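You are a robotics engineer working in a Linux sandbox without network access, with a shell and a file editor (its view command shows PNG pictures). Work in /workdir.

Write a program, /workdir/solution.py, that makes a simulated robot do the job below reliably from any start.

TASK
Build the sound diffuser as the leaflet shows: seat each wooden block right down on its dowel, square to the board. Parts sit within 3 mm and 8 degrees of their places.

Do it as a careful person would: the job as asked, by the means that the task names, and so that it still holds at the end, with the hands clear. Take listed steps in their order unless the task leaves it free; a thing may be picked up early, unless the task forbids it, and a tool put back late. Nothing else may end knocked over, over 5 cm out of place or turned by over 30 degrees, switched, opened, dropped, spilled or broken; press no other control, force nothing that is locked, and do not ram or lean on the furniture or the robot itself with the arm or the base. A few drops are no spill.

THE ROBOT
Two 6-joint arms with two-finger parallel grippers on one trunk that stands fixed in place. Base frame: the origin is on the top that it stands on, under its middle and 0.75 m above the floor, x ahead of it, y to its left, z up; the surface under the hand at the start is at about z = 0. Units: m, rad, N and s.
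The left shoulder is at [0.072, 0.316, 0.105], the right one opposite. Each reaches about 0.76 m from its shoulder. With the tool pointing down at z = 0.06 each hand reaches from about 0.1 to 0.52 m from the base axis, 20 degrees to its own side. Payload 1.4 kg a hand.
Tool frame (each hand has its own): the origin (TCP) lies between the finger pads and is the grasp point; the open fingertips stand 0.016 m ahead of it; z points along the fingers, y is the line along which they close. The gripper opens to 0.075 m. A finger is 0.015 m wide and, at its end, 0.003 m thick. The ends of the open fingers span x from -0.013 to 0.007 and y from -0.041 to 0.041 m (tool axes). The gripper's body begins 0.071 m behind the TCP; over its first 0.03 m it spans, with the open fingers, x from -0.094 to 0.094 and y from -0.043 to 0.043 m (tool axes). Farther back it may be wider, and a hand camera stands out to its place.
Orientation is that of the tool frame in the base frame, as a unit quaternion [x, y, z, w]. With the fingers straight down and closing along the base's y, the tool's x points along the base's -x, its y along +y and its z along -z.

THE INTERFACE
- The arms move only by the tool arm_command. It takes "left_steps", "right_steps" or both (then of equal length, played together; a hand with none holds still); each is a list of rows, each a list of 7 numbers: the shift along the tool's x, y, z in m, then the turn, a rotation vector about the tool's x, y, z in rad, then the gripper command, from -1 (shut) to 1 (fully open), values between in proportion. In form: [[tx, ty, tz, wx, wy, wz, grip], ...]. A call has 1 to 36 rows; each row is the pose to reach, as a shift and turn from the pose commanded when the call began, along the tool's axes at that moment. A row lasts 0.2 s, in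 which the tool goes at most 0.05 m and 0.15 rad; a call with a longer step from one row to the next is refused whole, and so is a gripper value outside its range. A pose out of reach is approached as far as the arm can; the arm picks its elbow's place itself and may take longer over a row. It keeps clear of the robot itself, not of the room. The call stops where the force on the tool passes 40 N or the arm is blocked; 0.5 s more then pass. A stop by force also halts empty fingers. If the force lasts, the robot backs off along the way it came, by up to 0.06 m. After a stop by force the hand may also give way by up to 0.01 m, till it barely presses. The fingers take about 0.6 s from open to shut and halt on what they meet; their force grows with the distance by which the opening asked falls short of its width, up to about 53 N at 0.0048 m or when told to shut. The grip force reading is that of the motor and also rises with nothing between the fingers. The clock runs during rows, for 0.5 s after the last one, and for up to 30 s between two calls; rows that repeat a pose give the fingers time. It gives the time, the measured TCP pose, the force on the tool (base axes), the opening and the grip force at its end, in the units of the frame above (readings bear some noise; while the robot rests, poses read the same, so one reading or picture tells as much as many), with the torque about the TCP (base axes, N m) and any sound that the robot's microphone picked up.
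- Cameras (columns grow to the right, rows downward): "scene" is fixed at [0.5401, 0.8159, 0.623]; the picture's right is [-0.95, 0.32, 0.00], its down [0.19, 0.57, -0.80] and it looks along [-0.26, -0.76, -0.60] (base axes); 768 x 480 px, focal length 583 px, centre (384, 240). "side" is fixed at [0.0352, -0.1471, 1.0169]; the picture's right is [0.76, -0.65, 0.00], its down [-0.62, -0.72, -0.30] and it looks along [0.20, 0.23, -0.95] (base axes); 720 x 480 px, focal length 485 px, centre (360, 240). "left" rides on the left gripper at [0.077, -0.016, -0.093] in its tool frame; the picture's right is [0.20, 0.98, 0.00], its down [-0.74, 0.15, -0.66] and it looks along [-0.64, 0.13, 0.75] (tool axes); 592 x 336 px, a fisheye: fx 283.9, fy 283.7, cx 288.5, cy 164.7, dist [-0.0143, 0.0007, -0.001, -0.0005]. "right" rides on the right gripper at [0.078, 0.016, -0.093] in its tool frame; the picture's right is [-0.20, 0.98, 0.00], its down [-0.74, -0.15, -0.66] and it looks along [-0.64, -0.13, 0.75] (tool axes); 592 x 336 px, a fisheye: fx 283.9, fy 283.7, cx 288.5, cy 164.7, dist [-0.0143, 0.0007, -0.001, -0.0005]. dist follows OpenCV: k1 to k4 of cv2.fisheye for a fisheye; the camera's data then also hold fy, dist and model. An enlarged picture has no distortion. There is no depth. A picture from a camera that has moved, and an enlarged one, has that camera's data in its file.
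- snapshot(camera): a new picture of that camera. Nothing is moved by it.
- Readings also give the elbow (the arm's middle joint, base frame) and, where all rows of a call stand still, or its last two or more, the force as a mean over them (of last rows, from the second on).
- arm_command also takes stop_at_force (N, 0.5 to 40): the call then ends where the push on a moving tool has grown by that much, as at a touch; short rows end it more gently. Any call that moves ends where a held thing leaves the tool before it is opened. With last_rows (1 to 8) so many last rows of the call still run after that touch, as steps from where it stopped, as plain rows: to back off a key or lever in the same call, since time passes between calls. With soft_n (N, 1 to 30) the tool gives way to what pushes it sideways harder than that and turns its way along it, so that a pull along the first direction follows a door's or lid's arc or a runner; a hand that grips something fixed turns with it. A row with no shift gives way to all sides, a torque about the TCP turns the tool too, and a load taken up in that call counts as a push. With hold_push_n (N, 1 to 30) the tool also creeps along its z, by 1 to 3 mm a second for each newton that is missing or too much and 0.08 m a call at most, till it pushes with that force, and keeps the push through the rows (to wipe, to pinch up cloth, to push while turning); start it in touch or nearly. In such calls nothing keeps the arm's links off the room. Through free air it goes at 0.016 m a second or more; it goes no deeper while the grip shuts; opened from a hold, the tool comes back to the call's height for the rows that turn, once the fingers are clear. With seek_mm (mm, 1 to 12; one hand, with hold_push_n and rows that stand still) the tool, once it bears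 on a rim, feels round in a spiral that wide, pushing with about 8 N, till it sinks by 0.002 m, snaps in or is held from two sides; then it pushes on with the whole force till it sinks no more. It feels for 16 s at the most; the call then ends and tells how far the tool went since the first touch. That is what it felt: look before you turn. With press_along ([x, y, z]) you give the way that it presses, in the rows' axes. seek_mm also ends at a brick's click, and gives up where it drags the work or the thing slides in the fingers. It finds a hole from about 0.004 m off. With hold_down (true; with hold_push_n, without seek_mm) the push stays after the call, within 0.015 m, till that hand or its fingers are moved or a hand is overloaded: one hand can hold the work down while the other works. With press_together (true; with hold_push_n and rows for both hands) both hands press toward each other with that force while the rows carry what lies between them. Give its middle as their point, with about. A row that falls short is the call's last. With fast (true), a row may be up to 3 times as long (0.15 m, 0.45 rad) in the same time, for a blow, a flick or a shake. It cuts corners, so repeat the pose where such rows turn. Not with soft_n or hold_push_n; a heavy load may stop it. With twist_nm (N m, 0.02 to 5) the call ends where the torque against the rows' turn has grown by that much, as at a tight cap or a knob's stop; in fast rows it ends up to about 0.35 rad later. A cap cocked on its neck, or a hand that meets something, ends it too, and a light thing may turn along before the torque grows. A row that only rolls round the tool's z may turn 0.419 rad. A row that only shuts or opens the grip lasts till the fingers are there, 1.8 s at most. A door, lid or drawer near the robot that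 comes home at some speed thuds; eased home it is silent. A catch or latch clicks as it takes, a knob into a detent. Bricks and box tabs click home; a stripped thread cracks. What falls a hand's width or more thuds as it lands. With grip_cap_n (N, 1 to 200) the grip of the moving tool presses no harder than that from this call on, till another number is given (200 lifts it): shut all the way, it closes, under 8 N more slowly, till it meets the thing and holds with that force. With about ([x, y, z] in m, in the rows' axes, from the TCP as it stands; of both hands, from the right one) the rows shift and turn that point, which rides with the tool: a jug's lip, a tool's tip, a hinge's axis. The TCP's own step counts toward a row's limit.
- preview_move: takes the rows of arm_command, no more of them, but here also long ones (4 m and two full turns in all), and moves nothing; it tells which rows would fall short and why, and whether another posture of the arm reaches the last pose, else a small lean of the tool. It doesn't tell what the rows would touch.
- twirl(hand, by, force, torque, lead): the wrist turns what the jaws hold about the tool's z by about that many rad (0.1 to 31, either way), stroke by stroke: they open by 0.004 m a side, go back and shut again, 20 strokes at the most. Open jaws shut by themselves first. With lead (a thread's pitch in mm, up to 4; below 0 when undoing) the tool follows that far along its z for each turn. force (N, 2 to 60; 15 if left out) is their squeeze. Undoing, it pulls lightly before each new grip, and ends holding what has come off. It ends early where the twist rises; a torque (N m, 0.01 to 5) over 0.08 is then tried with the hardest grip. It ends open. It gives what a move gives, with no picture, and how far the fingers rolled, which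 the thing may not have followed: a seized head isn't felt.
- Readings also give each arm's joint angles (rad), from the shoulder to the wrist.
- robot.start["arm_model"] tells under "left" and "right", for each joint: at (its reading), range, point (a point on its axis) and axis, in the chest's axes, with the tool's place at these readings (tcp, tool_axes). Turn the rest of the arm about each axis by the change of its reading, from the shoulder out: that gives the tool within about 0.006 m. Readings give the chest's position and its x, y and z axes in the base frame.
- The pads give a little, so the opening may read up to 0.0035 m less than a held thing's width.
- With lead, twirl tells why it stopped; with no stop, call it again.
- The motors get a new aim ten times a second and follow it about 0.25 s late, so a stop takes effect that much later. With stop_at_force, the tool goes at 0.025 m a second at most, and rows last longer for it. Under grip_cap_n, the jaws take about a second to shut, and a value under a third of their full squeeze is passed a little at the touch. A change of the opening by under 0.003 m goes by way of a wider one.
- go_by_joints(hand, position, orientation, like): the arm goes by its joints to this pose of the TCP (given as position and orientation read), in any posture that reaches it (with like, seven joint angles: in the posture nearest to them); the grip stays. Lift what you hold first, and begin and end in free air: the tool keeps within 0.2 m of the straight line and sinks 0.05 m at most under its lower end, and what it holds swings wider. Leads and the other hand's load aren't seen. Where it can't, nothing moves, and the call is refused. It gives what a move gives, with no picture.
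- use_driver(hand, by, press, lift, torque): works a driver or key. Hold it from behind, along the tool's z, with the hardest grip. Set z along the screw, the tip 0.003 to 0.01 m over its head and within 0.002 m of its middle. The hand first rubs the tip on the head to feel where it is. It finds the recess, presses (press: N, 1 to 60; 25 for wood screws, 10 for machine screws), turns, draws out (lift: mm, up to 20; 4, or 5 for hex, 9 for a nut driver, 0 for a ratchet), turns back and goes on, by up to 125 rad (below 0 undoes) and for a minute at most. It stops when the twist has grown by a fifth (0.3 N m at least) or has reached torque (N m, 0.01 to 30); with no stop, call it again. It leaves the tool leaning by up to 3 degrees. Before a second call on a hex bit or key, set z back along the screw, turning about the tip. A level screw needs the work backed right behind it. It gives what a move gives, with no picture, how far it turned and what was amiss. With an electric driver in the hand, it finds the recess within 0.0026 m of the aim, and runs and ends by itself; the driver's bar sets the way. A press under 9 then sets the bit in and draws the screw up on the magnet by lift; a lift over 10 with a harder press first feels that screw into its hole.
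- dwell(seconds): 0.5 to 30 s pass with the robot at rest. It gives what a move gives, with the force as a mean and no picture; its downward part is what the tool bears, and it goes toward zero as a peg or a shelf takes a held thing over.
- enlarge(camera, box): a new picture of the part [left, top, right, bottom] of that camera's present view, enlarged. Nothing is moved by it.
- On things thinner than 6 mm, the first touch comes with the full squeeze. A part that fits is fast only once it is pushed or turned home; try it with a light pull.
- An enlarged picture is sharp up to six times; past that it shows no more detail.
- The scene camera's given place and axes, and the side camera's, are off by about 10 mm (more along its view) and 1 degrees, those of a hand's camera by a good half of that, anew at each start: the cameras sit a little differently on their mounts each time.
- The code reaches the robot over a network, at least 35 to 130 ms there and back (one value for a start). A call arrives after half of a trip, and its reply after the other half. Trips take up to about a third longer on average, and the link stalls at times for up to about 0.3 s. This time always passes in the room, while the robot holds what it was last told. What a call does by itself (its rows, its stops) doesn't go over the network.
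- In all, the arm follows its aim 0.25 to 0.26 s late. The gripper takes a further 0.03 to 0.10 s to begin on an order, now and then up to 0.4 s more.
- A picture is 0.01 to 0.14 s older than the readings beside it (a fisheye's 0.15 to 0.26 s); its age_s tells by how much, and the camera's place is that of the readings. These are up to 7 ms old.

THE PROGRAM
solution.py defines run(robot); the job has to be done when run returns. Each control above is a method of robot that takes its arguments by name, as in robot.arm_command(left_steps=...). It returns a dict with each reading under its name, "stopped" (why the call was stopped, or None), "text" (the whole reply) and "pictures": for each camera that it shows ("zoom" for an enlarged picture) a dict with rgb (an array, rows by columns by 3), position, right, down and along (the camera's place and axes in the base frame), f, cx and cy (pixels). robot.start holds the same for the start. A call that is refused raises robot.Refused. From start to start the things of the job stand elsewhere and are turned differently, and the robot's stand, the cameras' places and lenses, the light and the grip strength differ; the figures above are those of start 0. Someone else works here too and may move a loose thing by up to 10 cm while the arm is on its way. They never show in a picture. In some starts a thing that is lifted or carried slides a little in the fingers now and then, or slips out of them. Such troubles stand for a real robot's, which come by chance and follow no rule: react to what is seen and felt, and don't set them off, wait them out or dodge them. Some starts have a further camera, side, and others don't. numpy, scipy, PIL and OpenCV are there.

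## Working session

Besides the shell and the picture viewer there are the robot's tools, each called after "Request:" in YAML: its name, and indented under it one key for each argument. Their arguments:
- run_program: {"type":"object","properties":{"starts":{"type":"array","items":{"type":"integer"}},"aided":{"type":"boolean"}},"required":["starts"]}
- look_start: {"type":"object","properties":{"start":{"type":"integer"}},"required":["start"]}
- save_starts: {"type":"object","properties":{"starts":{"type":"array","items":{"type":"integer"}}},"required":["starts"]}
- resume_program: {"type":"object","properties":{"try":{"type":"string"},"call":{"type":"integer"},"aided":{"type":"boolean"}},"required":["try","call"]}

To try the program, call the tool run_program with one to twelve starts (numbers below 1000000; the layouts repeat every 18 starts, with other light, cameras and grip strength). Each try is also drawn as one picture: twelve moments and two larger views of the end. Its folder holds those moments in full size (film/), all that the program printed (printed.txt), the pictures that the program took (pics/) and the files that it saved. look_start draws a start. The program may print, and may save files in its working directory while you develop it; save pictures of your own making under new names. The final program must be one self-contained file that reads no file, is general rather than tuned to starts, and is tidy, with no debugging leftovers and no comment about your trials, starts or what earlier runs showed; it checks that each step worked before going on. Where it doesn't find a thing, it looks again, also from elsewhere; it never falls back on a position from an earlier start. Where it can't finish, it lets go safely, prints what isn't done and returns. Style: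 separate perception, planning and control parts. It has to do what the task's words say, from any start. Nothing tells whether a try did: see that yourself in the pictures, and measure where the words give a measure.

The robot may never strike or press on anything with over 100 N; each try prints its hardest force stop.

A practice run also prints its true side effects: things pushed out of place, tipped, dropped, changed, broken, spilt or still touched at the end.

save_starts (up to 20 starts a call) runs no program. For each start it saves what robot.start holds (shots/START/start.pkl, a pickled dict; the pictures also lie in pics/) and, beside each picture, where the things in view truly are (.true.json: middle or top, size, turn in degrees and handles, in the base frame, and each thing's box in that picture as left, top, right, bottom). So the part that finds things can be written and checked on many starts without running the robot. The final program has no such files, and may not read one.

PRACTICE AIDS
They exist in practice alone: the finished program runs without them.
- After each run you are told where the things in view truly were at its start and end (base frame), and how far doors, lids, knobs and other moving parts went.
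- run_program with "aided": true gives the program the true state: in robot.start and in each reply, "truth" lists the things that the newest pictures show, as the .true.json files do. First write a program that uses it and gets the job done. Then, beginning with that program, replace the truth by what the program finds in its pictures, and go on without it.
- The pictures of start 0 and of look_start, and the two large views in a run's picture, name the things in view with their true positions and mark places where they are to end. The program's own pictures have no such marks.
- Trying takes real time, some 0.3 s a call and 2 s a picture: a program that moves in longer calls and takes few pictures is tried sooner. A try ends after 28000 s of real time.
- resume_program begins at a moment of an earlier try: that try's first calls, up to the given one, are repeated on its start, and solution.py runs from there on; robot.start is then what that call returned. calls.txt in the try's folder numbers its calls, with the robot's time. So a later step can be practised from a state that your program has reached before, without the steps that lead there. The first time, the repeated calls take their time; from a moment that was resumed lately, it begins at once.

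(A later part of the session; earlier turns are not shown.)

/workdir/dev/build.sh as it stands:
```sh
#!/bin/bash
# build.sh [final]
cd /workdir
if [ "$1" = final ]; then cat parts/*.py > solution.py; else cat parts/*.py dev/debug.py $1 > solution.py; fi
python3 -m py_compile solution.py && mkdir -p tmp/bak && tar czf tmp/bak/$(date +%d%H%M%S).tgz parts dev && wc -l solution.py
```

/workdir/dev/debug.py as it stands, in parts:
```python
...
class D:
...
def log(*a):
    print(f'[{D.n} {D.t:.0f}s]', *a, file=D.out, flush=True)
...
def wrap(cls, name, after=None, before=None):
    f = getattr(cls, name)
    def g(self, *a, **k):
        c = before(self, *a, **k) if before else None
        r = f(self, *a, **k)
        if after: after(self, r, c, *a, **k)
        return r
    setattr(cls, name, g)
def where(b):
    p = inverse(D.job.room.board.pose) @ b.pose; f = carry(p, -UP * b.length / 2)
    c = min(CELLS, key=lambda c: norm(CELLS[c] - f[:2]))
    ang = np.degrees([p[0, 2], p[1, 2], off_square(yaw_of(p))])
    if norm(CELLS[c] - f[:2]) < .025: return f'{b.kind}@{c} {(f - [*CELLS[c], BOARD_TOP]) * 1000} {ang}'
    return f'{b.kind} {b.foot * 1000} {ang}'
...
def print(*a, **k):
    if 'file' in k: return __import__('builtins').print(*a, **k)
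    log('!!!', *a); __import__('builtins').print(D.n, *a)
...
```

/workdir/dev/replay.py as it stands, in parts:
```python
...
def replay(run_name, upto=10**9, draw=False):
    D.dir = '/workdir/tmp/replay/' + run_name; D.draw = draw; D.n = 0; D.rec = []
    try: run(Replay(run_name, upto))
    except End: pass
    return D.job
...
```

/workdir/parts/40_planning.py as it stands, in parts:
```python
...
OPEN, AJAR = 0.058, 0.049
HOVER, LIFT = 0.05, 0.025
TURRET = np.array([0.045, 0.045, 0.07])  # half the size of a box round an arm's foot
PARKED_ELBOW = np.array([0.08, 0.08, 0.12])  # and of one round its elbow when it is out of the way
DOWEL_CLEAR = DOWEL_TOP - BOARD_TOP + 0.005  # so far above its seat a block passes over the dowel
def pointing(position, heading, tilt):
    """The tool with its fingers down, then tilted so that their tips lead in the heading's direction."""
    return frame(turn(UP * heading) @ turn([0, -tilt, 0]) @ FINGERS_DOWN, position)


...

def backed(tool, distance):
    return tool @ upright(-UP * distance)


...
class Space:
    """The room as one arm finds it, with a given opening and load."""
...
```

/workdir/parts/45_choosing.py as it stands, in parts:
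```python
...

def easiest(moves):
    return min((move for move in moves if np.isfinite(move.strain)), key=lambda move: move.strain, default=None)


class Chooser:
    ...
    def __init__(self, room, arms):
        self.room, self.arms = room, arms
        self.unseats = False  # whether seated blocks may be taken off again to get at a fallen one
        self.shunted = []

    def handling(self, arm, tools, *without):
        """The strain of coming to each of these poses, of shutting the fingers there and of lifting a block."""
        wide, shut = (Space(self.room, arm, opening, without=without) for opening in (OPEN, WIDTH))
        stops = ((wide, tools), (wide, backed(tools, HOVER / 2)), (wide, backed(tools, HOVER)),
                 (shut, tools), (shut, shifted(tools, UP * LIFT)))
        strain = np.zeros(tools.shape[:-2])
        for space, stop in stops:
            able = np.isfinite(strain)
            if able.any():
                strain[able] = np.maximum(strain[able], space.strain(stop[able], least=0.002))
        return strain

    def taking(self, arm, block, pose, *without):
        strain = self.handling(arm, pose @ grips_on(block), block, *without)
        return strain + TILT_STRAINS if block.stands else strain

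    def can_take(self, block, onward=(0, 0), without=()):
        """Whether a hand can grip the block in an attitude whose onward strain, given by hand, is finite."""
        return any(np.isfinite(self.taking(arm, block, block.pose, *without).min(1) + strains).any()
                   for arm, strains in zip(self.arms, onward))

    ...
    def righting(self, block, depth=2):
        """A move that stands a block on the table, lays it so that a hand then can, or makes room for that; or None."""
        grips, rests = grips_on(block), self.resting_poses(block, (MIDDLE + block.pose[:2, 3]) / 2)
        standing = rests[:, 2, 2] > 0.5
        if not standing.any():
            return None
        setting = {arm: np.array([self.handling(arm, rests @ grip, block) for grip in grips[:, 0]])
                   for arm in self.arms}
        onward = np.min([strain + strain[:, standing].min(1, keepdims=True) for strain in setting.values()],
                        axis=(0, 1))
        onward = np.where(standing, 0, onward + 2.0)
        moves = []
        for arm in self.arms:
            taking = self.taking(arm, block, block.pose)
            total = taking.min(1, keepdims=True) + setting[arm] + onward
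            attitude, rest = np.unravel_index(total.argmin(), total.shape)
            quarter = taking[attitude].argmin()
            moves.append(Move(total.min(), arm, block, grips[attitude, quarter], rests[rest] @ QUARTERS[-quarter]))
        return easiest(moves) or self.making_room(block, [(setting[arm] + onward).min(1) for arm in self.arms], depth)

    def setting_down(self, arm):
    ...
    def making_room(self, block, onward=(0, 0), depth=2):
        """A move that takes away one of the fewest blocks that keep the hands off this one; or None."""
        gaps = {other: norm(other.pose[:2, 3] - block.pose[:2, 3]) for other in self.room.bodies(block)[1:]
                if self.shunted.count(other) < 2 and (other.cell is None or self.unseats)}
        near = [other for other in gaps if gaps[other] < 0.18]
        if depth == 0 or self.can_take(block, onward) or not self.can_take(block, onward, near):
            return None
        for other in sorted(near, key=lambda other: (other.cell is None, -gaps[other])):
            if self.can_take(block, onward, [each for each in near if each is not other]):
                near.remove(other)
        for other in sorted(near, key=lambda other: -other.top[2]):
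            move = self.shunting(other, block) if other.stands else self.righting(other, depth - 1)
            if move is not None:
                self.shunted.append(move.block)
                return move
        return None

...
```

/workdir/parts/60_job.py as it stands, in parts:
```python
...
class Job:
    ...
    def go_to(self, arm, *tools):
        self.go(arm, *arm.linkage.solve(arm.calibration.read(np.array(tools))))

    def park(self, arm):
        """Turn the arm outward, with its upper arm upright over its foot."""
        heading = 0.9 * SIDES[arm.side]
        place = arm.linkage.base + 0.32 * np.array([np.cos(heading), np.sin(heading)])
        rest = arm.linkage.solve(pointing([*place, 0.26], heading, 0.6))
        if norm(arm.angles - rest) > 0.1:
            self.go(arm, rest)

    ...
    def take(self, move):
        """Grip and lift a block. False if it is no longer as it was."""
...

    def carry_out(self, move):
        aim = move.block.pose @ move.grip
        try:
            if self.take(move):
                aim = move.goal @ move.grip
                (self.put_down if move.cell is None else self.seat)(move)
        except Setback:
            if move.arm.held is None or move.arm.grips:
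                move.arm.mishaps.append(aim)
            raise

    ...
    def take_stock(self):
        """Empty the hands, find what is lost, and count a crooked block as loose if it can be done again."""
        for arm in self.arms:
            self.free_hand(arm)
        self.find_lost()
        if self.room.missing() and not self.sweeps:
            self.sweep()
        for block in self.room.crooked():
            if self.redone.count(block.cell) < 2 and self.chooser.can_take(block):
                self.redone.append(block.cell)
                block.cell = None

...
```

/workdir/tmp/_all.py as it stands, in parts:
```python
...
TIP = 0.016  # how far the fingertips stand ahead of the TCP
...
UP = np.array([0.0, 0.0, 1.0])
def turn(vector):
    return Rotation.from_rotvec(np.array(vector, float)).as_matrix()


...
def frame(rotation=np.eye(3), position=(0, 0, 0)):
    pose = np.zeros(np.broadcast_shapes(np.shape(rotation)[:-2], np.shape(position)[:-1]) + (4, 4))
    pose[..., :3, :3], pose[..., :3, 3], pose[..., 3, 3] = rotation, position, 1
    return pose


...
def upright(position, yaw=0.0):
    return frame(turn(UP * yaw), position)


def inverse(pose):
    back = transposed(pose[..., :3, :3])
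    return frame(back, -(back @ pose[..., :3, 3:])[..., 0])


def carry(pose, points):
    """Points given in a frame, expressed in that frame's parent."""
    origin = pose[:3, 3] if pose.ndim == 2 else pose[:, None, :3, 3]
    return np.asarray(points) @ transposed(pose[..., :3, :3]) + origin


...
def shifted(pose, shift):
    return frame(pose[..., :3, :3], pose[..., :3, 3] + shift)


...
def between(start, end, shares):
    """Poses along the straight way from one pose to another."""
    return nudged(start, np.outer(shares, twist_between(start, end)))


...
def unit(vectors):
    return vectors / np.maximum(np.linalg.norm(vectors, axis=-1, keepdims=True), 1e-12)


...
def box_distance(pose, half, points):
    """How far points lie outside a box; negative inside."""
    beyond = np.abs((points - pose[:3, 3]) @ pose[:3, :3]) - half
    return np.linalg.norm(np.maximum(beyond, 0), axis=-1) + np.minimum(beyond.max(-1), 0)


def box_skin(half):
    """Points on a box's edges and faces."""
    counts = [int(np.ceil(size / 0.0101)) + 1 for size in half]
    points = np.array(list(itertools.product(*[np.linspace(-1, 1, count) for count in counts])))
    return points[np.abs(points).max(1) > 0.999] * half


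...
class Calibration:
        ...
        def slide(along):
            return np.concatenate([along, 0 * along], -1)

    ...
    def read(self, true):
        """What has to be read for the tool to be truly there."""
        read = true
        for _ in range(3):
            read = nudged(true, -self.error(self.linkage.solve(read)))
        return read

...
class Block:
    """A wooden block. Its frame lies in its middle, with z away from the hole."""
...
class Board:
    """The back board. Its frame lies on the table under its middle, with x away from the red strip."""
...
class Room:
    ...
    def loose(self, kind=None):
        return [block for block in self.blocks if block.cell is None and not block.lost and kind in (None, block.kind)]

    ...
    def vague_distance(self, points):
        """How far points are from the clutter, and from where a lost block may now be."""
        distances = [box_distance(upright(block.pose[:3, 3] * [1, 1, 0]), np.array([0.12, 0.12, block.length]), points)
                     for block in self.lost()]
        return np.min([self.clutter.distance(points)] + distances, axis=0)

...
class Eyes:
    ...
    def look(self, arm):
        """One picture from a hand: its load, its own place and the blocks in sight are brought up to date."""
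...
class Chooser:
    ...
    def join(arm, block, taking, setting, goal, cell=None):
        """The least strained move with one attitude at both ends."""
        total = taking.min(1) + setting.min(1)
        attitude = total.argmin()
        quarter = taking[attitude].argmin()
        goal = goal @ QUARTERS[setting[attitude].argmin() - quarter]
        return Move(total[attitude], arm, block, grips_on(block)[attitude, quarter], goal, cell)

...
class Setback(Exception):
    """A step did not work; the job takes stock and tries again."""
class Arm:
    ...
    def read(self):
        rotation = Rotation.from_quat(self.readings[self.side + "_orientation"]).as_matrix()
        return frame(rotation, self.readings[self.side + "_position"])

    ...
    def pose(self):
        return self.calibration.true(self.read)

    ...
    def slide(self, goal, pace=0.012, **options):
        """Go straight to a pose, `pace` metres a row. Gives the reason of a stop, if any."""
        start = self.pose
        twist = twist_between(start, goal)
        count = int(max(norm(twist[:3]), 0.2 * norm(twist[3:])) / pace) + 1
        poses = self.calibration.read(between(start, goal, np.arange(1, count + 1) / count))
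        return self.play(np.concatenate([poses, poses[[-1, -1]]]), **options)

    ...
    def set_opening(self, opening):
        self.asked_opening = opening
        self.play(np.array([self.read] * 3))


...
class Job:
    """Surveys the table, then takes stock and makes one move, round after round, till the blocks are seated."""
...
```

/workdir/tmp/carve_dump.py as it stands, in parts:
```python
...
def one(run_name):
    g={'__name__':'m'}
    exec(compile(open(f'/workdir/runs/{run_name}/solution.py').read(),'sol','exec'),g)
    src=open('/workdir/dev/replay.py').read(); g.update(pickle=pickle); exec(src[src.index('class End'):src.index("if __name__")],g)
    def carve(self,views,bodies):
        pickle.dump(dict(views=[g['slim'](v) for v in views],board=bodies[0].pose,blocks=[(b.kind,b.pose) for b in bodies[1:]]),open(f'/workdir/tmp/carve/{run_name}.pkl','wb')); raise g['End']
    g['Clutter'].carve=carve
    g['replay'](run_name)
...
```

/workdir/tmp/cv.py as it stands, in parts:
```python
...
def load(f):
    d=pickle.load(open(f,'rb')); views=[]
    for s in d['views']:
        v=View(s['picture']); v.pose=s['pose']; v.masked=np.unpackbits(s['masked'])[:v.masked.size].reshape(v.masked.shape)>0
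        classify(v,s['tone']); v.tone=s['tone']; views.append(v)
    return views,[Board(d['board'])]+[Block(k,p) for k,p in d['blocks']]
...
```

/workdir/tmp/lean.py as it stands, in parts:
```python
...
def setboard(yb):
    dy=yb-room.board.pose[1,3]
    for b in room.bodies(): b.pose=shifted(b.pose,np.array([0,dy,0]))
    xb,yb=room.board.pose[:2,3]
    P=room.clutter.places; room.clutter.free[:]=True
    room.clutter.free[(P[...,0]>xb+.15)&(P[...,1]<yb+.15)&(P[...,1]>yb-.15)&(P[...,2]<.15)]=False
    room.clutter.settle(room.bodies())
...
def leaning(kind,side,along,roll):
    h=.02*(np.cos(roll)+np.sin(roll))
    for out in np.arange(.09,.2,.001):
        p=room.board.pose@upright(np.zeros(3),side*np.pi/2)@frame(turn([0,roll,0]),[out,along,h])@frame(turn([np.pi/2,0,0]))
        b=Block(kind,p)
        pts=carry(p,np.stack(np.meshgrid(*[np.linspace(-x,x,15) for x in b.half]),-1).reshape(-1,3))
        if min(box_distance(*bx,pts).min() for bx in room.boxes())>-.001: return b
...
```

```bash
cd /workdir && cat dev/replay.py && cat parts/10_geometry.py && cat tmp/wedge.py && grep -n "\[3[2-5][0-9] " runs/031_start96/log.txt | cut -c1-200 | tail -32
```

```text
# replay.py RUN [upto] : runs the present parts on the recorded replies (by call order), logs to tmp/replay
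import sys, pickle, os, glob, resource
sys.path.insert(0, '/workdir/dev')
src = ''.join(open(f).read() for f in sorted(glob.glob('/workdir/parts/*.py'))) + open('/workdir/dev/debug.py').read() + (open(os.environ['EXTRA']).read() if 'EXTRA' in os.environ else '')
open('/workdir/tmp/_rep.py', 'w').write(src); os.environ.setdefault('OMP_NUM_THREADS', '1')
exec(compile(src, '/workdir/tmp/_rep.py', 'exec'))
class End(BaseException): pass
class Replay:
    class Refused(Exception): pass
    def __init__(s, run, upto=10**9):
        s.start, s.rec = pickle.load(open(f'/workdir/runs/{run}/rec.pkl', 'rb')); s.n = 0; s.upto = upto
    def __getattr__(s, name):
        def call(**k):
            if s.n >= min(len(s.rec), s.upto): raise End
            nm, kk, r = s.rec[s.n]
            if nm != name: log('DIVERGED', s.n, nm, name); raise End
            s.n += 1
            return r
        return call
def replay(run_name, upto=10**9, draw=False):
    D.dir = '/workdir/tmp/replay/' + run_name; D.draw = draw; D.n = 0; D.rec = []
    try: run(Replay(run_name, upto))
    except End: pass
    return D.job
if __name__ == '__main__':
    replay(sys.argv[1], int(sys.argv[2]) if len(sys.argv) > 2 else 10**9, len(sys.argv) > 3)
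    sys.stdout.write(f'calls {D.n} peak MB {resource.getrusage(resource.RUSAGE_SELF).ru_maxrss/1024}\n')


# ======================================================================================
# Geometry. Most of these take one pose or an array of poses.
# ======================================================================================

UP = np.array([0.0, 0.0, 1.0])


def turn(vector):
    return Rotation.from_rotvec(np.array(vector, float)).as_matrix()


def turn_of(matrix):
    return Rotation.from_matrix(np.array(matrix[..., :3, :3])).as_rotvec()


def transposed(matrix):
    return np.swapaxes(matrix, -1, -2)


def frame(rotation=np.eye(3), position=(0, 0, 0)):
    pose = np.zeros(np.broadcast_shapes(np.shape(rotation)[:-2], np.shape(position)[:-1]) + (4, 4))
    pose[..., :3, :3], pose[..., :3, 3], pose[..., 3, 3] = rotation, position, 1
    return pose


def frame_of(axes, position):
    """A pose from three axes that are given to a few digits only."""
    u, _, v = np.linalg.svd(np.column_stack(axes))
    return frame(u @ v, position)


def upright(position, yaw=0.0):
    return frame(turn(UP * yaw), position)


def inverse(pose):
    back = transposed(pose[..., :3, :3])
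    return frame(back, -(back @ pose[..., :3, 3:])[..., 0])


def carry(pose, points):
    """Points given in a frame, expressed in that frame's parent."""
    origin = pose[:3, 3] if pose.ndim == 2 else pose[:, None, :3, 3]
    return np.asarray(points) @ transposed(pose[..., :3, :3]) + origin


def nudged(pose, twist):
    """The pose shifted, and turned about its own origin, along the parent's axes."""
    return frame(turn(twist[..., 3:]) @ pose[..., :3, :3], pose[..., :3, 3] + twist[..., :3])


def shifted(pose, shift):
    return frame(pose[..., :3, :3], pose[..., :3, 3] + shift)


def twist_between(start, end):
    rotation = end[..., :3, :3] @ transposed(start[..., :3, :3])
    return np.concatenate([end[..., :3, 3] - start[..., :3, 3], turn_of(rotation)], -1)


def between(start, end, shares):
    """Poses along the straight way from one pose to another."""
    return nudged(start, np.outer(shares, twist_between(start, end)))


def lever(offset):
    """What a twist about one point of a body comes to about a point this far from it."""
    matrix = np.eye(6)
    matrix[:3, 3:] = np.cross(np.eye(3), offset).T
    return matrix


def doubt(shift, angle):
    """The covariance of a pose from spreads in metres and degrees, each one number or one an axis."""
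    return np.diag(np.r_[np.ones(3) * shift, np.radians(np.ones(3) * angle)] ** 2)


def unit(vectors):
    return vectors / np.maximum(np.linalg.norm(vectors, axis=-1, keepdims=True), 1e-12)


def norm(vector):
    return float(np.linalg.norm(vector))


def yaw_of(pose):
    return float(np.arctan2(pose[1, 0], pose[0, 0]))


def lean_of(pose):
    return float(np.arccos(np.clip(pose[2, 2], -1, 1)))


def off_square(angle):
    """An angle's distance from the nearest quarter turn."""
    return (angle + np.pi / 4) % (np.pi / 2) - np.pi / 4


def box_distance(pose, half, points):
    """How far points lie outside a box; negative inside."""
    beyond = np.abs((points - pose[:3, 3]) @ pose[:3, :3]) - half
    return np.linalg.norm(np.maximum(beyond, 0), axis=-1) + np.minimum(beyond.max(-1), 0)


def box_skin(half):
    """Points on a box's edges and faces."""
    counts = [int(np.ceil(size / 0.0101)) + 1 for size in half]
    points = np.array(list(itertools.product(*[np.linspace(-1, 1, count) for count in counts])))
    return points[np.abs(points).max(1) > 0.999] * half


def box_corners(half):
    return np.array(list(itertools.product((-1, 1), repeat=3))) * half


def behind_box(pose, half, eye, points):
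    """Which points the box hides from the eye."""
    start = (eye - pose[:3, 3]) @ pose[:3, :3]
    rays = (points - eye) @ pose[:3, :3]
    rays = np.where(np.abs(rays) < 1e-9, 1e-9, rays)
    near, far = (-half - start) / rays, (half - start) / rays
    enter, leave = np.minimum(near, far).max(-1), np.maximum(near, far).min(-1)
    return (enter < leave) & (enter < 1) & (leave > 0)

_line_up = Job.line_up
D.wedged = set()
def line_up(job, arm, pose):
    m = D.move
    if m.cell in ((2, 1), (1, 2)) and pose[2, 3] - m.goal[2, 3] < DOWEL_CLEAR + .001 and m.cell not in D.wedged:
        D.wedged.add(m.cell); n = len(D.rec)
        pose = shifted(pose, np.array([-.005, 0, 0]))
        try: _line_up(job, arm, pose)
        finally: log('WEDGE', m.cell, np.array([norm(r[arm.side + '_force']) for name, k, r in D.rec[n:] if name == 'arm_command']))
    else: _line_up(job, arm, pose)
Job.line_up = line_up
158:[322 560s] look l ok moved [-0.4 -0.7  0.4 -0.  -0.1 -0.1]  
159:[324 562s] look l ok moved [-0.   0.3  0.2  0.  -0.   0. ]  
160:[326 565s] look l ok moved [-0.  -0.3  0.   0.   0.   0. ]  
161:[328 566s]    load None 71 0.85 change [ 0.   0.4  0.  -0.1  0.   0.1] vs plan [ 0.5  0.4 -0.6 -0.4 -0.  -0.2]
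162:[328 566s] look l ok moved [ 0.1  0.1 -0.  -0.   0.   0. ] longest [487.7 259.6  -0. ] [-0.  -0.1 -7.5] 
163:[329 569s] --- seat [array([ 12. , -12. ,  35.7]), array([ 4. , -4. , 20.7]), array([ 0. ,  0. , 20.7])]
164:[331 571s]    truth longest wooden block [489. 174.  28.] yaw -175.0 tilt 90
165:[331 571s]    cmd l 15 [ -69.1 -102.4 -119.8    1.2  -13.    -5.1] {} F [ 2.4 -0.3  3.7] w 0.0 stopped in row 8 (left hand): the held thing left the tool; the commanded pose is now the measured on
166:[331 571s] !!! the longest block left the left hand
167:[335 573s] look l UNLOCATED moved [-0.2  0.2 -0.2  0.   0.   0. ]  lost:['longest']
168:[339 580s] look l ok moved [ 0.1 -0.1 -0.4  0.   0.  -0.1]  lost:['longest']
169:[343 592s] look l ok moved [ 0.5  0.4  0.6 -0.1 -0.1  0.3]  lost:['longest']
170:[347 603s] look l ok moved [ 0.1 -0.4  0.   0.   0.  -0.2]  lost:['longest']
171:[351 608s] find_strayed longest 5 views 12s (array([491. , 178.5,  27.2]), [0.08, -1.0, -0.0], 'rests', np.False_, [np.float64(0.61), np.float64(0.46), np.float64(0.6), np.float64(0.55), np.float6
172:[351 608s] === TAKE right longest [453.6 -88.    0. ] [  0.    0.  -10.9] tilt 26  to (1, 3) strain 0.5 heading 90
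173:[355 632s] look r ok moved [-0.3 -0.3  0.3  0.  -0.1 -0. ]  
174:[357 634s] look r ok moved [-0.8  0.6  0.   0.  -0.   0.1]  
175:[359 636s] look r ok moved [-0.3  0.5 -0.2 -0.  -0.1  0. ]  
```

```bash
cd /workdir && cat > tmp/edit7.py <<'EOF'
def sub(path, old, new):
    s = open(path).read(); assert s.count(old) == 1, (path, old, s.count(old)); open(path, 'w').write(s.replace(old, new))

P = '/workdir/parts/40_planning.py'
sub(P, '''HOVER, LIFT = 0.05, 0.025
''', '''HOVER, LIFT = 0.05, 0.025
RUN_UP, PUSH_RISE = 0.016, 0.09  # for a push the fingers come down so far behind a block, and from so high
''')
sub(P, '''def backed(tool, distance):
''', '''def pushers(block, way, base):
    """The tool's poses in the room with the fingertips behind a block that is to be pushed this way."""
    rear = np.min(block.half / np.maximum(np.abs(way @ block.pose[:3, :3]), 1e-6))
    tips = block.pose[:3, 3] - (rear + RUN_UP) * way
    outward = np.arctan2(tips[1] - base[1], tips[0] - base[0])
    attitudes = itertools.product(np.linspace(-1.2, 1.2, 9), np.linspace(0, 1.2, 7), np.arange(-2, 3) * np.pi / 4)
    return np.array([pointing(tips, outward + aside, tilt) @ upright(-UP * TIP, roll)
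                     for aside, tilt, roll in attitudes])


def backed(tool, distance):
''')

C = '/workdir/parts/45_choosing.py'
sub(C, '''def easiest(moves):
''', '''class Push(Move):
    """One block slid along the table by the shut fingers, which stay behind it as the grip says."""


def worst_strain(stops, least=0.002):
    """For each of the tool's poses, the most strain over some stops: pairs of a space and an array of poses."""
    strain = np.zeros(stops[0][1].shape[:-2])
    for space, tools in stops:
        able = np.isfinite(strain)
        if able.any():
            strain[able] = np.maximum(strain[able], space.strain(tools[able], least=least))
    return strain


def easiest(moves):
''')
sub(C, '''        stops = ((wide, tools), (wide, backed(tools, HOVER / 2)), (wide, backed(tools, HOVER)),
                 (shut, tools), (shut, shifted(tools, UP * LIFT)))
        strain = np.zeros(tools.shape[:-2])
        for space, stop in stops:
            able = np.isfinite(strain)
            if able.any():
                strain[able] = np.maximum(strain[able], space.strain(stop[able], least=0.002))
        return strain
''', '''        return worst_strain([(wide, tools), (wide, backed(tools, HOVER / 2)), (wide, backed(tools, HOVER)),
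                             (shut, tools), (shut, shifted(tools, UP * LIFT))])
''')
sub(C, '''def worst_strain(stops, least=0.002):''', '''def worst_strain(stops):''')
sub(C, '''space.strain(tools[able], least=least))''', '''space.strain(tools[able], least=0.002))''')
sub(C, '''        self.shunted = []
''', '''        self.shunted, self.pushes = [], 0
''')
sub(C, '''    def can_take(self, block, onward=(0, 0), without=()):
        """Whether a hand can grip the block in an attitude whose onward strain, given by hand, is finite."""
        return any(np.isfinite(self.taking(arm, block, block.pose, *without).min(1) + strains).any()
''', '''    def can_take(self, block, pose, onward=(0, 0), without=()):
        """Whether a hand can grip the block there in an attitude whose onward strain, given by hand, is finite."""
        return any(np.isfinite(self.taking(arm, block, pose, *without).min(1) + strains).any()
''')
sub(C, '''        if depth == 0 or self.can_take(block, onward) or not self.can_take(block, onward, near):''',
 '''        if depth == 0 or self.can_take(block, block.pose, onward) or not self.can_take(block, block.pose, onward, near):''')
sub(C, '''            if self.can_take(block, onward, [each''', '''            if self.can_take(block, block.pose, onward, [each''')
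sub(C, '''        """A move that stands a block on the table, lays it so that a hand then can, or makes room for that; or None."""''',
 '''        """A move that stands a block on the table, lays it so that a hand then can, or frees it for that; or None."""''')
sub(C, '''        return easiest(moves) or self.making_room(block, [(setting[arm] + onward).min(1) for arm in self.arms], depth)
''', '''        onward = [(setting[arm] + onward).min(1) for arm in self.arms]
        return easiest(moves) or self.making_room(block, onward, depth) or self.pushing(block, onward)
''')
open(C, 'a').write('''
    def way_out(self, block, way, onward):
        """How far a block has to slide this way till it lies flat and a hand can take it; None if that is barred."""
        boxes, skin = self.room.boxes(block), box_skin(block.half)

        def gap(pose):
            return min(box_distance(*box, carry(pose, skin)).min() for box in boxes)

        least = min(gap(block.pose), 0) - 0.005
        for distance in np.arange(0.02, 0.25, 0.02):
            rest = shifted(block.at_rest, distance * way)
            if gap(shifted(block.pose, distance * way)) < least or self.room.vague_distance(rest[None, :3, 3])[0] < 0:
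                return None
            if gap(rest) > 0.005 and self.can_take(block, rest, onward):
                return distance
        return None

    def pushing(self, block, onward):
        """A push that slides a block which no hand can grip toward where one can; or None."""
        if self.pushes >= 6:
            return None
        moves = []
        for way in (self.room.board.pose @ frame(turn(np.outer(np.arange(8) * np.pi / 4, UP))))[:, :3, 0]:
            needed = self.way_out(block, way, onward)
            for arm in self.arms if needed else ():
                wide, shut = Space(self.room, arm, OPEN), Space(self.room, arm, 0.0)
                behind = Space(self.room, arm, 0.0, without=(block,))
                tools = pushers(block, way, arm.linkage.base)
                strain = worst_strain([(shut, shifted(tools, UP * rise)) for rise in (0, 0.02, 0.05)]
                                      + [(wide, shifted(tools, UP * PUSH_RISE))])
                for distance in np.arange(0.02, needed + 0.01, 0.02):
                    shift = (distance + RUN_UP) * way
                    strain = np.maximum(strain, worst_strain([(behind, shifted(tools, shift))]))
                    total = np.maximum(strain, worst_strain([(wide, shifted(tools, shift + UP * PUSH_RISE))]))
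                    moves.append(Push(total.min() + 20 * needed + 100 * (needed - distance), arm, block,
                                      inverse(block.pose) @ tools[total.argmin()], shifted(block.pose, shift)))
        self.pushes += easiest(moves) is not None
        return easiest(moves)
''')

J = '/workdir/parts/60_job.py'
sub(J, '''    def carry_out(self, move):
        aim = move.block.pose @ move.grip
        try:
            if self.take(move):
''', '''    def push(self, move):
        """Slide a block along with the shut fingers, and leave it to be searched for."""
        arm, block = move.arm, move.block
        start, end = block.pose @ move.grip, move.goal @ move.grip
        self.park(arm.other)
        self.go_to(arm, shifted(start, UP * PUSH_RISE), start, end)
        self.eyes.look(arm)
        if block.lost:
            raise Setback(f"the {block.kind} block is not where it was")
        arm.set_opening(0.0)
        for tool in shifted(start, UP * 0.04), start, between(start, end, [0.5])[0], end:
            stopped = arm.slide(tool, 0.005, stop_at_force=15)
            if stopped:
                break
            self.eyes.look(arm)
        block.pose = shifted(block.pose, (arm.pose - start)[:3, 3] * [1, 1, 0])
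        block.lost, block.proven, block.searches = True, False, 0
        arm.slide(shifted(arm.pose, UP * (end[2, 3] + PUSH_RISE - arm.pose[2, 3])))
        if stopped:
            raise Setback(f"the {arm.side} hand was stopped in pushing the {block.kind} block: {stopped}")

    def carry_out(self, move):
        aim = move.block.pose @ move.grip
        try:
            if isinstance(move, Push):
                self.push(move)
            elif self.take(move):
''')
sub(J, '''self.chooser.can_take(block):''', '''self.chooser.can_take(block, block.pose):''')
EOF
python3 tmp/edit7.py && grep -n "can_take" parts/*.py && cat > tmp/push96.py <<'EOF'
import sys; sys.path.insert(0,'/workdir/dev'); sys.argv=['x']
exec(open('/workdir/dev/replay.py').read().split("if __name__")[0])
job=replay('031_start96',351)
room=job.room
for b in room.loose():
    if not b.stands:
        t=time.time(); m=job.chooser.righting(b); print(type(m),time.time()-t,file=sys.stdout)
        if m: print(m.arm.side,m.strain,(b.pose@m.grip)*1000,(m.goal-b.pose)[:3,3]*1000,file=sys.stdout)
EOF
EXTRA=tmp/wedge.py timeout 560 python3 tmp/push96.py; tail -3 tmp/replay/031_start96/log.txt | cut -c1-200
```

```text
parts/45_choosing.py:87:    def can_take(self, block, pose, onward=(0, 0), without=()):
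parts/45_choosing.py:207:        if depth == 0 or self.can_take(block, block.pose, onward) or not self.can_take(block, block.pose, onward, near):
parts/45_choosing.py:210:            if self.can_take(block, block.pose, onward, [each for each in near if each is not other]):
parts/45_choosing.py:239:            if gap(rest) > 0.005 and self.can_take(block, rest, onward):
parts/60_job.py:308:            if self.redone.count(block.cell) < 2 and self.chooser.can_take(block, block.pose):
331 the longest block left the left hand
<class 'NoneType'> 3.0524280071258545
[351 608s] END long@(3, 1) [-0.2 -0.2  0.1] [ 0.2 -0.   0. ] 
[351 608s] END longest [486.6 230.8  27.3] [  4.7 -57.1   4.6] 
[351 608s] real time 75 cpu 76
```

```bash
cd /workdir && cat > tmp/push96.py <<'EOF'
import sys; sys.path.insert(0,'/workdir/dev'); sys.argv=['x']
exec(open('/workdir/dev/replay.py').read().split("if __name__")[0])
job=replay('031_start96',351)
room=job.room
pickle.dump(dict(board=room.board.pose,blocks=[(b.kind,b.pose,b.cell) for b in room.blocks],free=room.clutter.free,field=room.clutter.field,causes=[a.calibration.causes for a in job.arms]),open('/workdir/tmp/room96.pkl','wb'))
EOF
EXTRA=tmp/wedge.py timeout 560 python3 tmp/push96.py
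cat > tmp/p96.py <<'EOF'
import sys; sys.path.insert(0,'/workdir/dev')
from lib import *
class R: pass
start,rec=pickle.load(open('/workdir/runs/031_start96/rec.pkl','rb'))
r=R(); r.start=start; job=Job(r); room=job.room; ch=job.chooser
d=pickle.load(open('/workdir/tmp/room96.pkl','rb'))
room.board=Board(d['board']); room.clutter.free=d['free']; room.clutter.field=d['field']
for k,p,c in d['blocks']:
    b=Block(k,p); b.cell=c; room.blocks.append(b)
for a,c in zip(job.arms,d['causes']): a.calibration.causes=c
fb=[b for b in room.loose() if not b.stands][0]
if __name__=='__main__':
    boxes,skin=room.boxes(fb),box_skin(fb.half)
    gap=lambda pose:min(box_distance(*box,carry(pose,skin)).min() for box in boxes)
    for dist in np.arange(0,.2,.02):
        s=np.array([0,dist,0]); rest=shifted(fb.at_rest,s)
        print('%.2f gap %.1f rest %.1f vague %.1f'%(dist,gap(shifted(fb.pose,s))*1000,gap(rest)*1000,room.vague_distance(rest[None,:3,3])[0]*1000),ch.can_take(fb,rest))
    h=(room.clutter.field<=0).sum(2); P=room.clutter.places[:,:,0]
    ix=[i for i in range(P.shape[0]) if P[i,0,0]>.44][::-1]; iy=[j for j in range(P.shape[1]) if -.12<P[0,j,1]<.4][::-1]
    for i in ix: print('%.2f'%P[i,0,0],''.join('%x'%min(h[i,j],15) if h[i,j] else '.' for j in iy))
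    t=time.time(); m=ch.righting(fb); print(type(m),time.time()-t)
    if m: print(m.arm.side,m.strain,(fb.pose@m.grip),(m.goal-fb.pose)[:3,3]*1000)
EOF
python3 tmp/p96.py
```

```text
331 the longest block left the left hand
0.00 gap -0.7 rest -11.0 vague 8.1 True
0.02 gap 3.0 rest 4.0 vague 12.9 True
0.04 gap 3.0 rest 5.5 vague 26.8 True
0.06 gap 3.2 rest 7.2 vague 43.1 True
0.08 gap 21.4 rest 22.9 vague 61.5 True
0.10 gap 28.0 rest 35.0 vague 79.5 True
0.12 gap 26.0 rest 33.5 vague 78.6 True
0.14 gap 25.3 rest 32.9 vague 61.0 True
0.16 gap 26.7 rest 34.3 vague 45.4 True
0.18 gap 28.1 rest 35.7 vague 34.6 True
0.67 .............5ffffffffffffffffffffffffffffffffffffff
0.66 .............39fffffffffffffffffffffffffffffffffffff
0.65 .............16fffffffffffffffffffffffffffffffffffff
0.64 ..............4affffffffffffffffffffffffffffffffffff
0.63 ..............27dfffffffffffffffffffffffffffffffffff
0.62 ...............4bfffffffffffffffffffffffffffffffffff
0.61 ...............28effffffffffffffffffffffffffffffffff
0.60 ...............16cffffffffffffffffffffffffffffffffff
0.59 ................3affffffffffffffffffffffffffffffffff
0.58 ................17dfffffffffffffffffffffffffffffffff
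0.57 .................5bfffffffffffffffffffffffffffffffff
0.56 .................29fffffffffffffffffffffffffffffffff
0.55 ..................6cffffffffffffffffffffffffffffffff
0.54 ..................4aefffffffffffffffffffffffffffffff
0.53 ..................28cfffffffffffffffffffffffffffffff
0.52 ...................6aeffffffffffffffffffffffffffff6.
0.51 ...................48cffff444ffffffff...............
0.50 ....................6cef............................
0.49 ....................................................
0.48 ....................................................
0.47 11..................................................
0.46 222.................................................
0.45 ....................................................
0.44 ....................................................
<class 'NoneType'> 2.9080660343170166
```

```bash
cd /workdir && cat > tmp/p96b.py <<'EOF'
__name__='x'; exec(open('/workdir/tmp/p96.py').read())
way=room.board.pose[:3,1]
for arm in job.arms:
    wide, shut = Space(room, arm, OPEN), Space(room, arm, 0.0); behind=Space(room,arm,0.0,without=(fb,))
    tools=pushers(fb,way,arm.linkage.base)
    f=lambda st:np.isfinite(worst_strain(st)).sum()
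    s0=[(shut,tools)]; s1=s0+[(shut,shifted(tools,UP*r)) for r in (.02,.05)]; s2=s1+[(wide,shifted(tools,UP*PUSH_RISE))]
    print(arm.side,f([(behind,tools)]),f(s0),f(s1),f(s2),[f(s2+[(behind,shifted(tools,way*x)) for x in np.arange(.02,dd,.02)]) for dd in (.05,.07,.11)])
    for up in (.004,.008,.012):
        t2=shifted(tools,UP*up); print('  up',up,f([(shut,t2)]),f([(shut,t2),(wide,shifted(t2,UP*PUSH_RISE))]))
print(ch.pushes,[ch.way_out(fb,w,(0,0)) for w in (room.board.pose @ frame(turn(np.outer(np.arange(8) * np.pi / 4, UP))))[:, :3, 0]])
EOF
python3 tmp/p96b.py
```

```text
left 68 36 20 7 [np.int64(0), np.int64(0), np.int64(0)]
  up 0.004 40 12
  up 0.008 45 12
  up 0.012 61 16
right 8 8 4 4 [np.int64(2), np.int64(0), np.int64(0)]
  up 0.004 11 3
  up 0.008 11 4
  up 0.012 12 4
0 [None, None, np.float64(0.04), None, None, None, None, None]
```

```bash
cd /workdir && python3 - <<'EOF'
def sub(path, old, new):
    s = open(path).read(); assert s.count(old) == 1, (path, old, s.count(old)); open(path, 'w').write(s.replace(old, new))
P='/workdir/parts/40_planning.py'
sub(P,'''    tips = block.pose[:3, 3] - (rear + RUN_UP) * way
''','''    tips = block.pose[:3, 3] - (rear + RUN_UP) * way + UP * (np.abs(block.pose[2, :3]) @ block.half - 0.013)
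''')
sub(P,'''np.linspace(-1.2, 1.2, 9), np.linspace(0, 1.2, 7), np.arange(-2, 3) * np.pi / 4)''','''np.linspace(-1.5, 1.5, 11), np.linspace(0, 1.2, 9), np.linspace(-2, 2, 9))''')
C='/workdir/parts/45_choosing.py'
sub(C,'''            rest = shifted(block.at_rest, distance * way)
            if gap(shifted(block.pose, distance * way)) < least or self.room.vague_distance(rest[None, :3, 3])[0] < 0:
                return None
            if gap(rest) > 0.005 and self.can_take(block, rest, onward):''','''            slid, rest = shifted(block.pose, distance * way), shifted(block.at_rest, distance * way)
            if gap(slid) < least or self.room.vague_distance(slid[None, :3, 3])[0] < 0:
                return None
            if min(gap(slid), gap(rest)) > 0.005 and self.can_take(block, rest, onward):''')
EOF
python3 tmp/p96b.py; python3 tmp/p96.py | tail -6
cat > tmp/lean2.py <<'EOF'
src=open('/workdir/tmp/lean.py').read().split("if __name__")[0]; exec(src)
yb=float(sys.argv[1]); setboard(yb); ch=job.chooser
for kind in ('longest','long'):
    for along in (-.09,-.05,0,.05,.09):
        b=leaning(kind,0,along,np.radians(30)); room.blocks.append(b); row=''; ch.pushes=0; t=time.time()
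        for k in range(4):
            m=ch.righting(b)
            if m is None: row+=' NONE'; break
            if not isinstance(m,Push): row+=' take '+m.arm.side[0]; break
            s=(m.goal-b.pose)[:3,3]; s=s-RUN_UP*unit(s)
            row+=f' push {m.arm.side[0]} {s[:2].round(2).tolist()} {m.strain:.1f}'
            b.pose=shifted(b.pose,s)
            if min(box_distance(*bx,b.skin).min() for bx in room.boxes(b))>.005: b.pose=b.at_rest
        room.blocks.remove(b)
        print(yb,kind,along,row,'%.0fs'%(time.time()-t),flush=True)
EOF
nproc; for y in .084 .18 -.02; do (OMP_NUM_THREADS=1 python3 tmp/lean2.py $y | grep long > tmp/l2_$y.txt) & done; wait; tail -qn 10 tmp/l2_*.txt
```

```text
left 218 158 86 44 [np.int64(24), np.int64(24), np.int64(22)]
  up 0.004 194 65
  up 0.008 229 85
  up 0.012 253 106
right 34 34 21 11 [np.int64(6), np.int64(2), np.int64(0)]
  up 0.004 39 13
  up 0.008 43 15
  up 0.012 51 19
0 [None, None, np.float64(0.08), None, None, None, None, None]
0.44 ....................................................
<class 'lib.Push'> 3.344860792160034
left 7.772323190014724 [[-0.961 -0.065  0.27   0.487]
 [-0.1    0.988 -0.119  0.112]
 [-0.259 -0.142 -0.955  0.057]
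 [ 0.     0.     0.     1.   ]] [-0.146 96.     0.   ]
2
-0.02 longest -0.09  push r [0.02, 0.0] 0.4 take r 12s
-0.02 longest -0.05  push r [0.01, 0.01] 2.8 take r 16s
-0.02 longest 0  push r [0.03, 0.03] 6.8 take r 16s
-0.02 longest 0.05  push l [0.01, -0.01] 4.2 take r 16s
-0.02 longest 0.09  push l [0.03, -0.03] 0.8 take r 13s
-0.02 long -0.09  push r [0.02, 0.0] 0.4 take r 15s
-0.02 long -0.05  push r [0.01, 0.01] 2.8 take r 15s
-0.02 long 0  push r [0.03, 0.03] 6.8 take r 16s
-0.02 long 0.05  push l [0.01, -0.01] 4.2 take r 14s
-0.02 long 0.09  push l [0.03, -0.03] 0.8 take r 9s
0.084 longest -0.09  push r [0.02, 0.0] 0.4 take r 11s
0.084 longest -0.05  push r [0.02, 0.0] 2.0 take r 14s
0.084 longest 0  push l [0.01, 0.01] 3.9 take r 14s
0.084 longest 0.05  push l [0.03, -0.03] 2.6 take r 14s
0.084 longest 0.09  push l [0.03, -0.03] 0.8 take r 11s
0.084 long -0.09  push r [0.02, 0.0] 0.4 take r 13s
0.084 long -0.05  push r [0.02, 0.0] 2.0 take r 13s
0.084 long 0  push l [0.01, 0.01] 3.9 take r 14s
0.084 long 0.05  push l [0.03, -0.03] 2.6 take r 14s
0.084 long 0.09  push l [0.03, -0.03] 0.8 take l 12s
0.18 longest -0.09  push r [0.02, 0.0] 0.4 take r 11s
0.18 longest -0.05  push r [0.03, 0.03] 2.4 take l 13s
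0.18 longest 0  push l [0.01, 0.01] 4.3 take l 14s
0.18 longest 0.05  push l [0.01, -0.01] 4.0 take l 14s
0.18 longest 0.09  push l [0.03, -0.03] 0.8 take l 11s
0.18 long -0.09  push r [0.02, 0.0] 0.4 take r 13s
0.18 long -0.05  push r [0.03, 0.03] 2.4 take l 13s
0.18 long 0  push l [0.01, 0.01] 4.3 take l 14s
0.18 long 0.05  push l [-0.0, 0.1] 3.7 take l 14s
0.18 long 0.09  push l [0.03, -0.03] 0.8 take l 13s
```

```bash
cd /workdir && python3 - <<'EOF'
def sub(path, old, new):
    s = open(path).read(); assert s.count(old) == 1, (path, old, s.count(old)); open(path, 'w').write(s.replace(old, new))
C='/workdir/parts/45_choosing.py'
s=open(C).read()
a=s.index('    def way_out(self'); b=s.index('    def pushing(self')
s=s[:a]+'''    def way_out(self, block, way, onward):
        """How far a block has to slide this way till it lies free and a hand can take it; None if that is barred."""
        def gaps(pose):
            points = carry(pose, box_skin(block.half))
            return np.array([min(box_distance(*box, points).min() for box in self.room.boxes(block)),
                             self.room.vague_distance(points).min()])

        least = np.minimum(gaps(block.pose), 0) - [0.005, 0.015]
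        for distance in np.arange(0.02, 0.25, 0.02):
            slid, rest = shifted(block.pose, distance * way), shifted(block.at_rest, distance * way)
            if (gaps(slid) < least).any():
                return None
            if min(*gaps(slid), *gaps(rest)) > 0.005 and self.can_take(block, rest, onward):
                return distance
        return None

'''+s[b:]
open(C,'w').write(s)
EOF
python3 tmp/p96.py | tail -6
for y in .084 .18 -.02; do (OMP_NUM_THREADS=1 python3 tmp/lean2.py $y | grep "^[-0]" > tmp/l2_$y.txt) & done; wait; tail -qn 10 tmp/l2_*.txt
```

```text
0.44 ....................................................
<class 'lib.Push'> 2.8763320446014404
left 7.772323190014724 [[-0.961 -0.065  0.27   0.487]
 [-0.1    0.988 -0.119  0.112]
 [-0.259 -0.142 -0.955  0.057]
 [ 0.     0.     0.     1.   ]] [-0.146 96.     0.   ]
-0.02 longest -0.09  push r [0.0, -0.12] 4.8 take r 10s
-0.02 longest -0.05  push r [0.0, -0.16] 10.3 take r 10s
-0.02 longest 0  push r [0.0, -0.22] 11.6 take r 15s
-0.02 longest 0.05  push r [-0.0, 0.12] 14.6 take l 10s
-0.02 longest 0.09  push l [-0.0, 0.08] 8.9 take l 9s
-0.02 long -0.09  push r [0.0, -0.12] 4.4 take r 9s
-0.02 long -0.05  push r [0.0, -0.16] 10.3 take r 13s
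-0.02 long 0  push r [0.0, -0.2] 11.2 take r 13s
-0.02 long 0.05  push r [-0.0, 0.06] 13.2 push l [-0.0, 0.08] 4.3 take l 16s
-0.02 long 0.09  push l [-0.0, 0.06] 3.7 take l 13s
0.084 longest -0.09  push l [0.0, -0.08] 13.5 take r 11s
0.084 longest -0.05  push l [0.0, -0.16] 9.9 take r 12s
0.084 longest 0  push l [0.0, -0.16] 13.6 take r 15s
0.084 longest 0.05  push l [-0.0, 0.16] 5.2 take l 10s
0.084 longest 0.09  push l [-0.0, 0.08] 3.5 take l 9s
0.084 long -0.09  push r [0.0, -0.1] 9.2 take r 11s
0.084 long -0.05  push l [0.0, -0.14] 9.3 take r 13s
0.084 long 0  push l [0.0, -0.2] 10.9 take r 13s
0.084 long 0.05  push l [-0.0, 0.14] 4.6 take l 15s
0.084 long 0.09  push l [-0.0, 0.06] 2.9 take l 12s
0.18 longest -0.09  push l [0.0, -0.12] 5.4 take r 10s
0.18 longest -0.05  push l [0.0, -0.16] 5.8 take r 11s
0.18 longest 0  push l [-0.0, 0.2] 5.5 take l 14s
0.18 longest 0.05  push l [-0.0, 0.16] 4.9 take l 10s
0.18 longest 0.09  push l [-0.0, 0.08] 3.1 take l 10s
0.18 long -0.09  push l [0.0, -0.1] 7.2 take r 10s
0.18 long -0.05  push l [0.0, -0.16] 6.2 take r 14s
0.18 long 0  push l [-0.0, 0.2] 5.6 take l 14s
0.18 long 0.05  push l [-0.0, 0.14] 4.5 take l 10s
0.18 long 0.09  push l [-0.0, 0.06] 2.7 take l 13s
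```

```bash
cd /workdir && sed -n 348,353p runs/031_start96/calls.txt | cut -c1-120 && cat > tmp/pushlog.py <<'EOF'

def before_push(job, m):
    D.move = m; t = m.block.pose @ m.grip
    log('=== PUSH', m.arm.side, where(m.block), 'tool', t[:3, 3] * 1000, t[:3, 2].round(2).tolist(), 'by', (m.goal - m.block.pose)[:3, 3] * 1000, 'strain %.1f' % m.strain); print('PUSH', m.block.kind)
wrap(Job, 'push', None, before_push)
EOF
cat > tmp/resume.py <<'EOF'

class Resumed:
    def __init__(s, robot, name, upto):
        s.robot, s.Refused, s.n, s.upto = robot, robot.Refused, 0, upto
        s.start, s.rec = pickle.load(open(f'/workdir/runs/{name}/rec.pkl', 'rb'))
    def __getattr__(s, name):
        def call(**k):
            if s.n >= s.upto: D.draw = True; return getattr(s.robot, name)(**k)
            nm, _, r = s.rec[s.n]; s.n += 1
            assert nm == name, (s.n, nm, name)
            return r
        return call
_run3 = run
def run(robot):
    D.draw = False
    _run3(Resumed(robot, '031_start96', 351))
EOF
cat tmp/pushlog.py >> dev/debug.py; cat tmp/wedge.py tmp/resume.py > tmp/x.py; dev/build.sh tmp/x.py
```

```text
348 603.5 s preview_move
349 608.5 s arm_command
350 608.5 s enlarge
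351 608.8 s enlarge
352 624.0 s preview_move
353 627.8 s arm_command
2585 solution.py
```

Request:
resume_program:
  try: "031_start96"
  call: 351
  aided: true

```text
start 96: the program ran to its end; ended at 1608 s after 426 calls; force stops 0; side effects: none; picture: runs/032_start96/film.png
truly, at the start (base frame, m): short wooden block middle [0.22, -0.229, 0.015], turned 64.0 degrees; short wooden block middle [0.305, 0.386, 0.015], turned -13.0 degrees; short wooden block middle [0.159, 0.159, 0.015], turned -109.0 degrees; medium wooden block middle [0.346, -0.082, 0.028], turned -80.0 degrees; medium wooden block middle [0.264, 0.319, 0.028], turned -68.0 degrees; medium wooden block middle [0.434, -0.201, 0.028], turned -87.0 degrees; long wooden block middle [0.221, -0.057, 0.04], turned 151.0 degrees; long wooden block middle [0.408, 0.239, 0.04], turned -131.0 degrees; long wooden block middle [0.346, -0.166, 0.04], turned -59.0 degrees; long wooden block middle [0.314, 0.252, 0.04], turned -80.0 degrees; longest wooden block middle [0.486, 0.254, 0.053], turned -98.0 degrees; longest wooden block middle [0.412, 0.353, 0.053], turned -92.0 degrees; longest wooden block middle [0.451, -0.092, 0.053], turned -100.0 degrees; body sleeve middle [0.45, -0.295, 0.032], turned -90.0 degrees; head grille middle [0.41, -0.385, 0.035], turned -90.0 degrees; trim ring middle [0.31, -0.295, 0.005], turned -90.0 degrees
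truly, at the end (base frame, m): short wooden block middle [0.348, 0.059, 0.033], turned 90.0 degrees; short wooden block middle [0.307, 0.142, 0.033], turned 180.0 degrees; short wooden block middle [0.39, 0.101, 0.033], turned 0.0 degrees; medium wooden block middle [0.432, 0.101, 0.046], turned -91.0 degrees; medium wooden block middle [0.349, 0.142, 0.046], turned -1.0 degrees; medium wooden block middle [0.307, 0.018, 0.046], turned -89.0 degrees; long wooden block middle [0.431, 0.142, 0.058], turned -180.0 degrees; long wooden block middle [0.307, 0.101, 0.058], turned -90.0 degrees; long wooden block middle [0.348, 0.018, 0.058], turned -90.0 degrees; long wooden block middle [0.39, 0.059, 0.058], turned -90.0 degrees; longest wooden block middle [0.085, 0.066, 0.02], turned 35.0 degrees; longest wooden block middle [0.431, 0.059, 0.071], turned -90.0 degrees; longest wooden block middle [0.39, 0.017, 0.071], turned 0.0 degrees; microphone chassis on its stand middle [0.38, -0.52, 0.056], turned -90.0 degrees; transformer can middle [0.28, -0.385, 0.015], turned -90.0 degrees; red tape gun middle [0.164, 0.754, 0.029], turned 10.0 degrees
331 the longest block left the left hand
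351 PUSH longest
496 the longest block left the left hand
777 Not done: no longest block in row 3, column 2.
```

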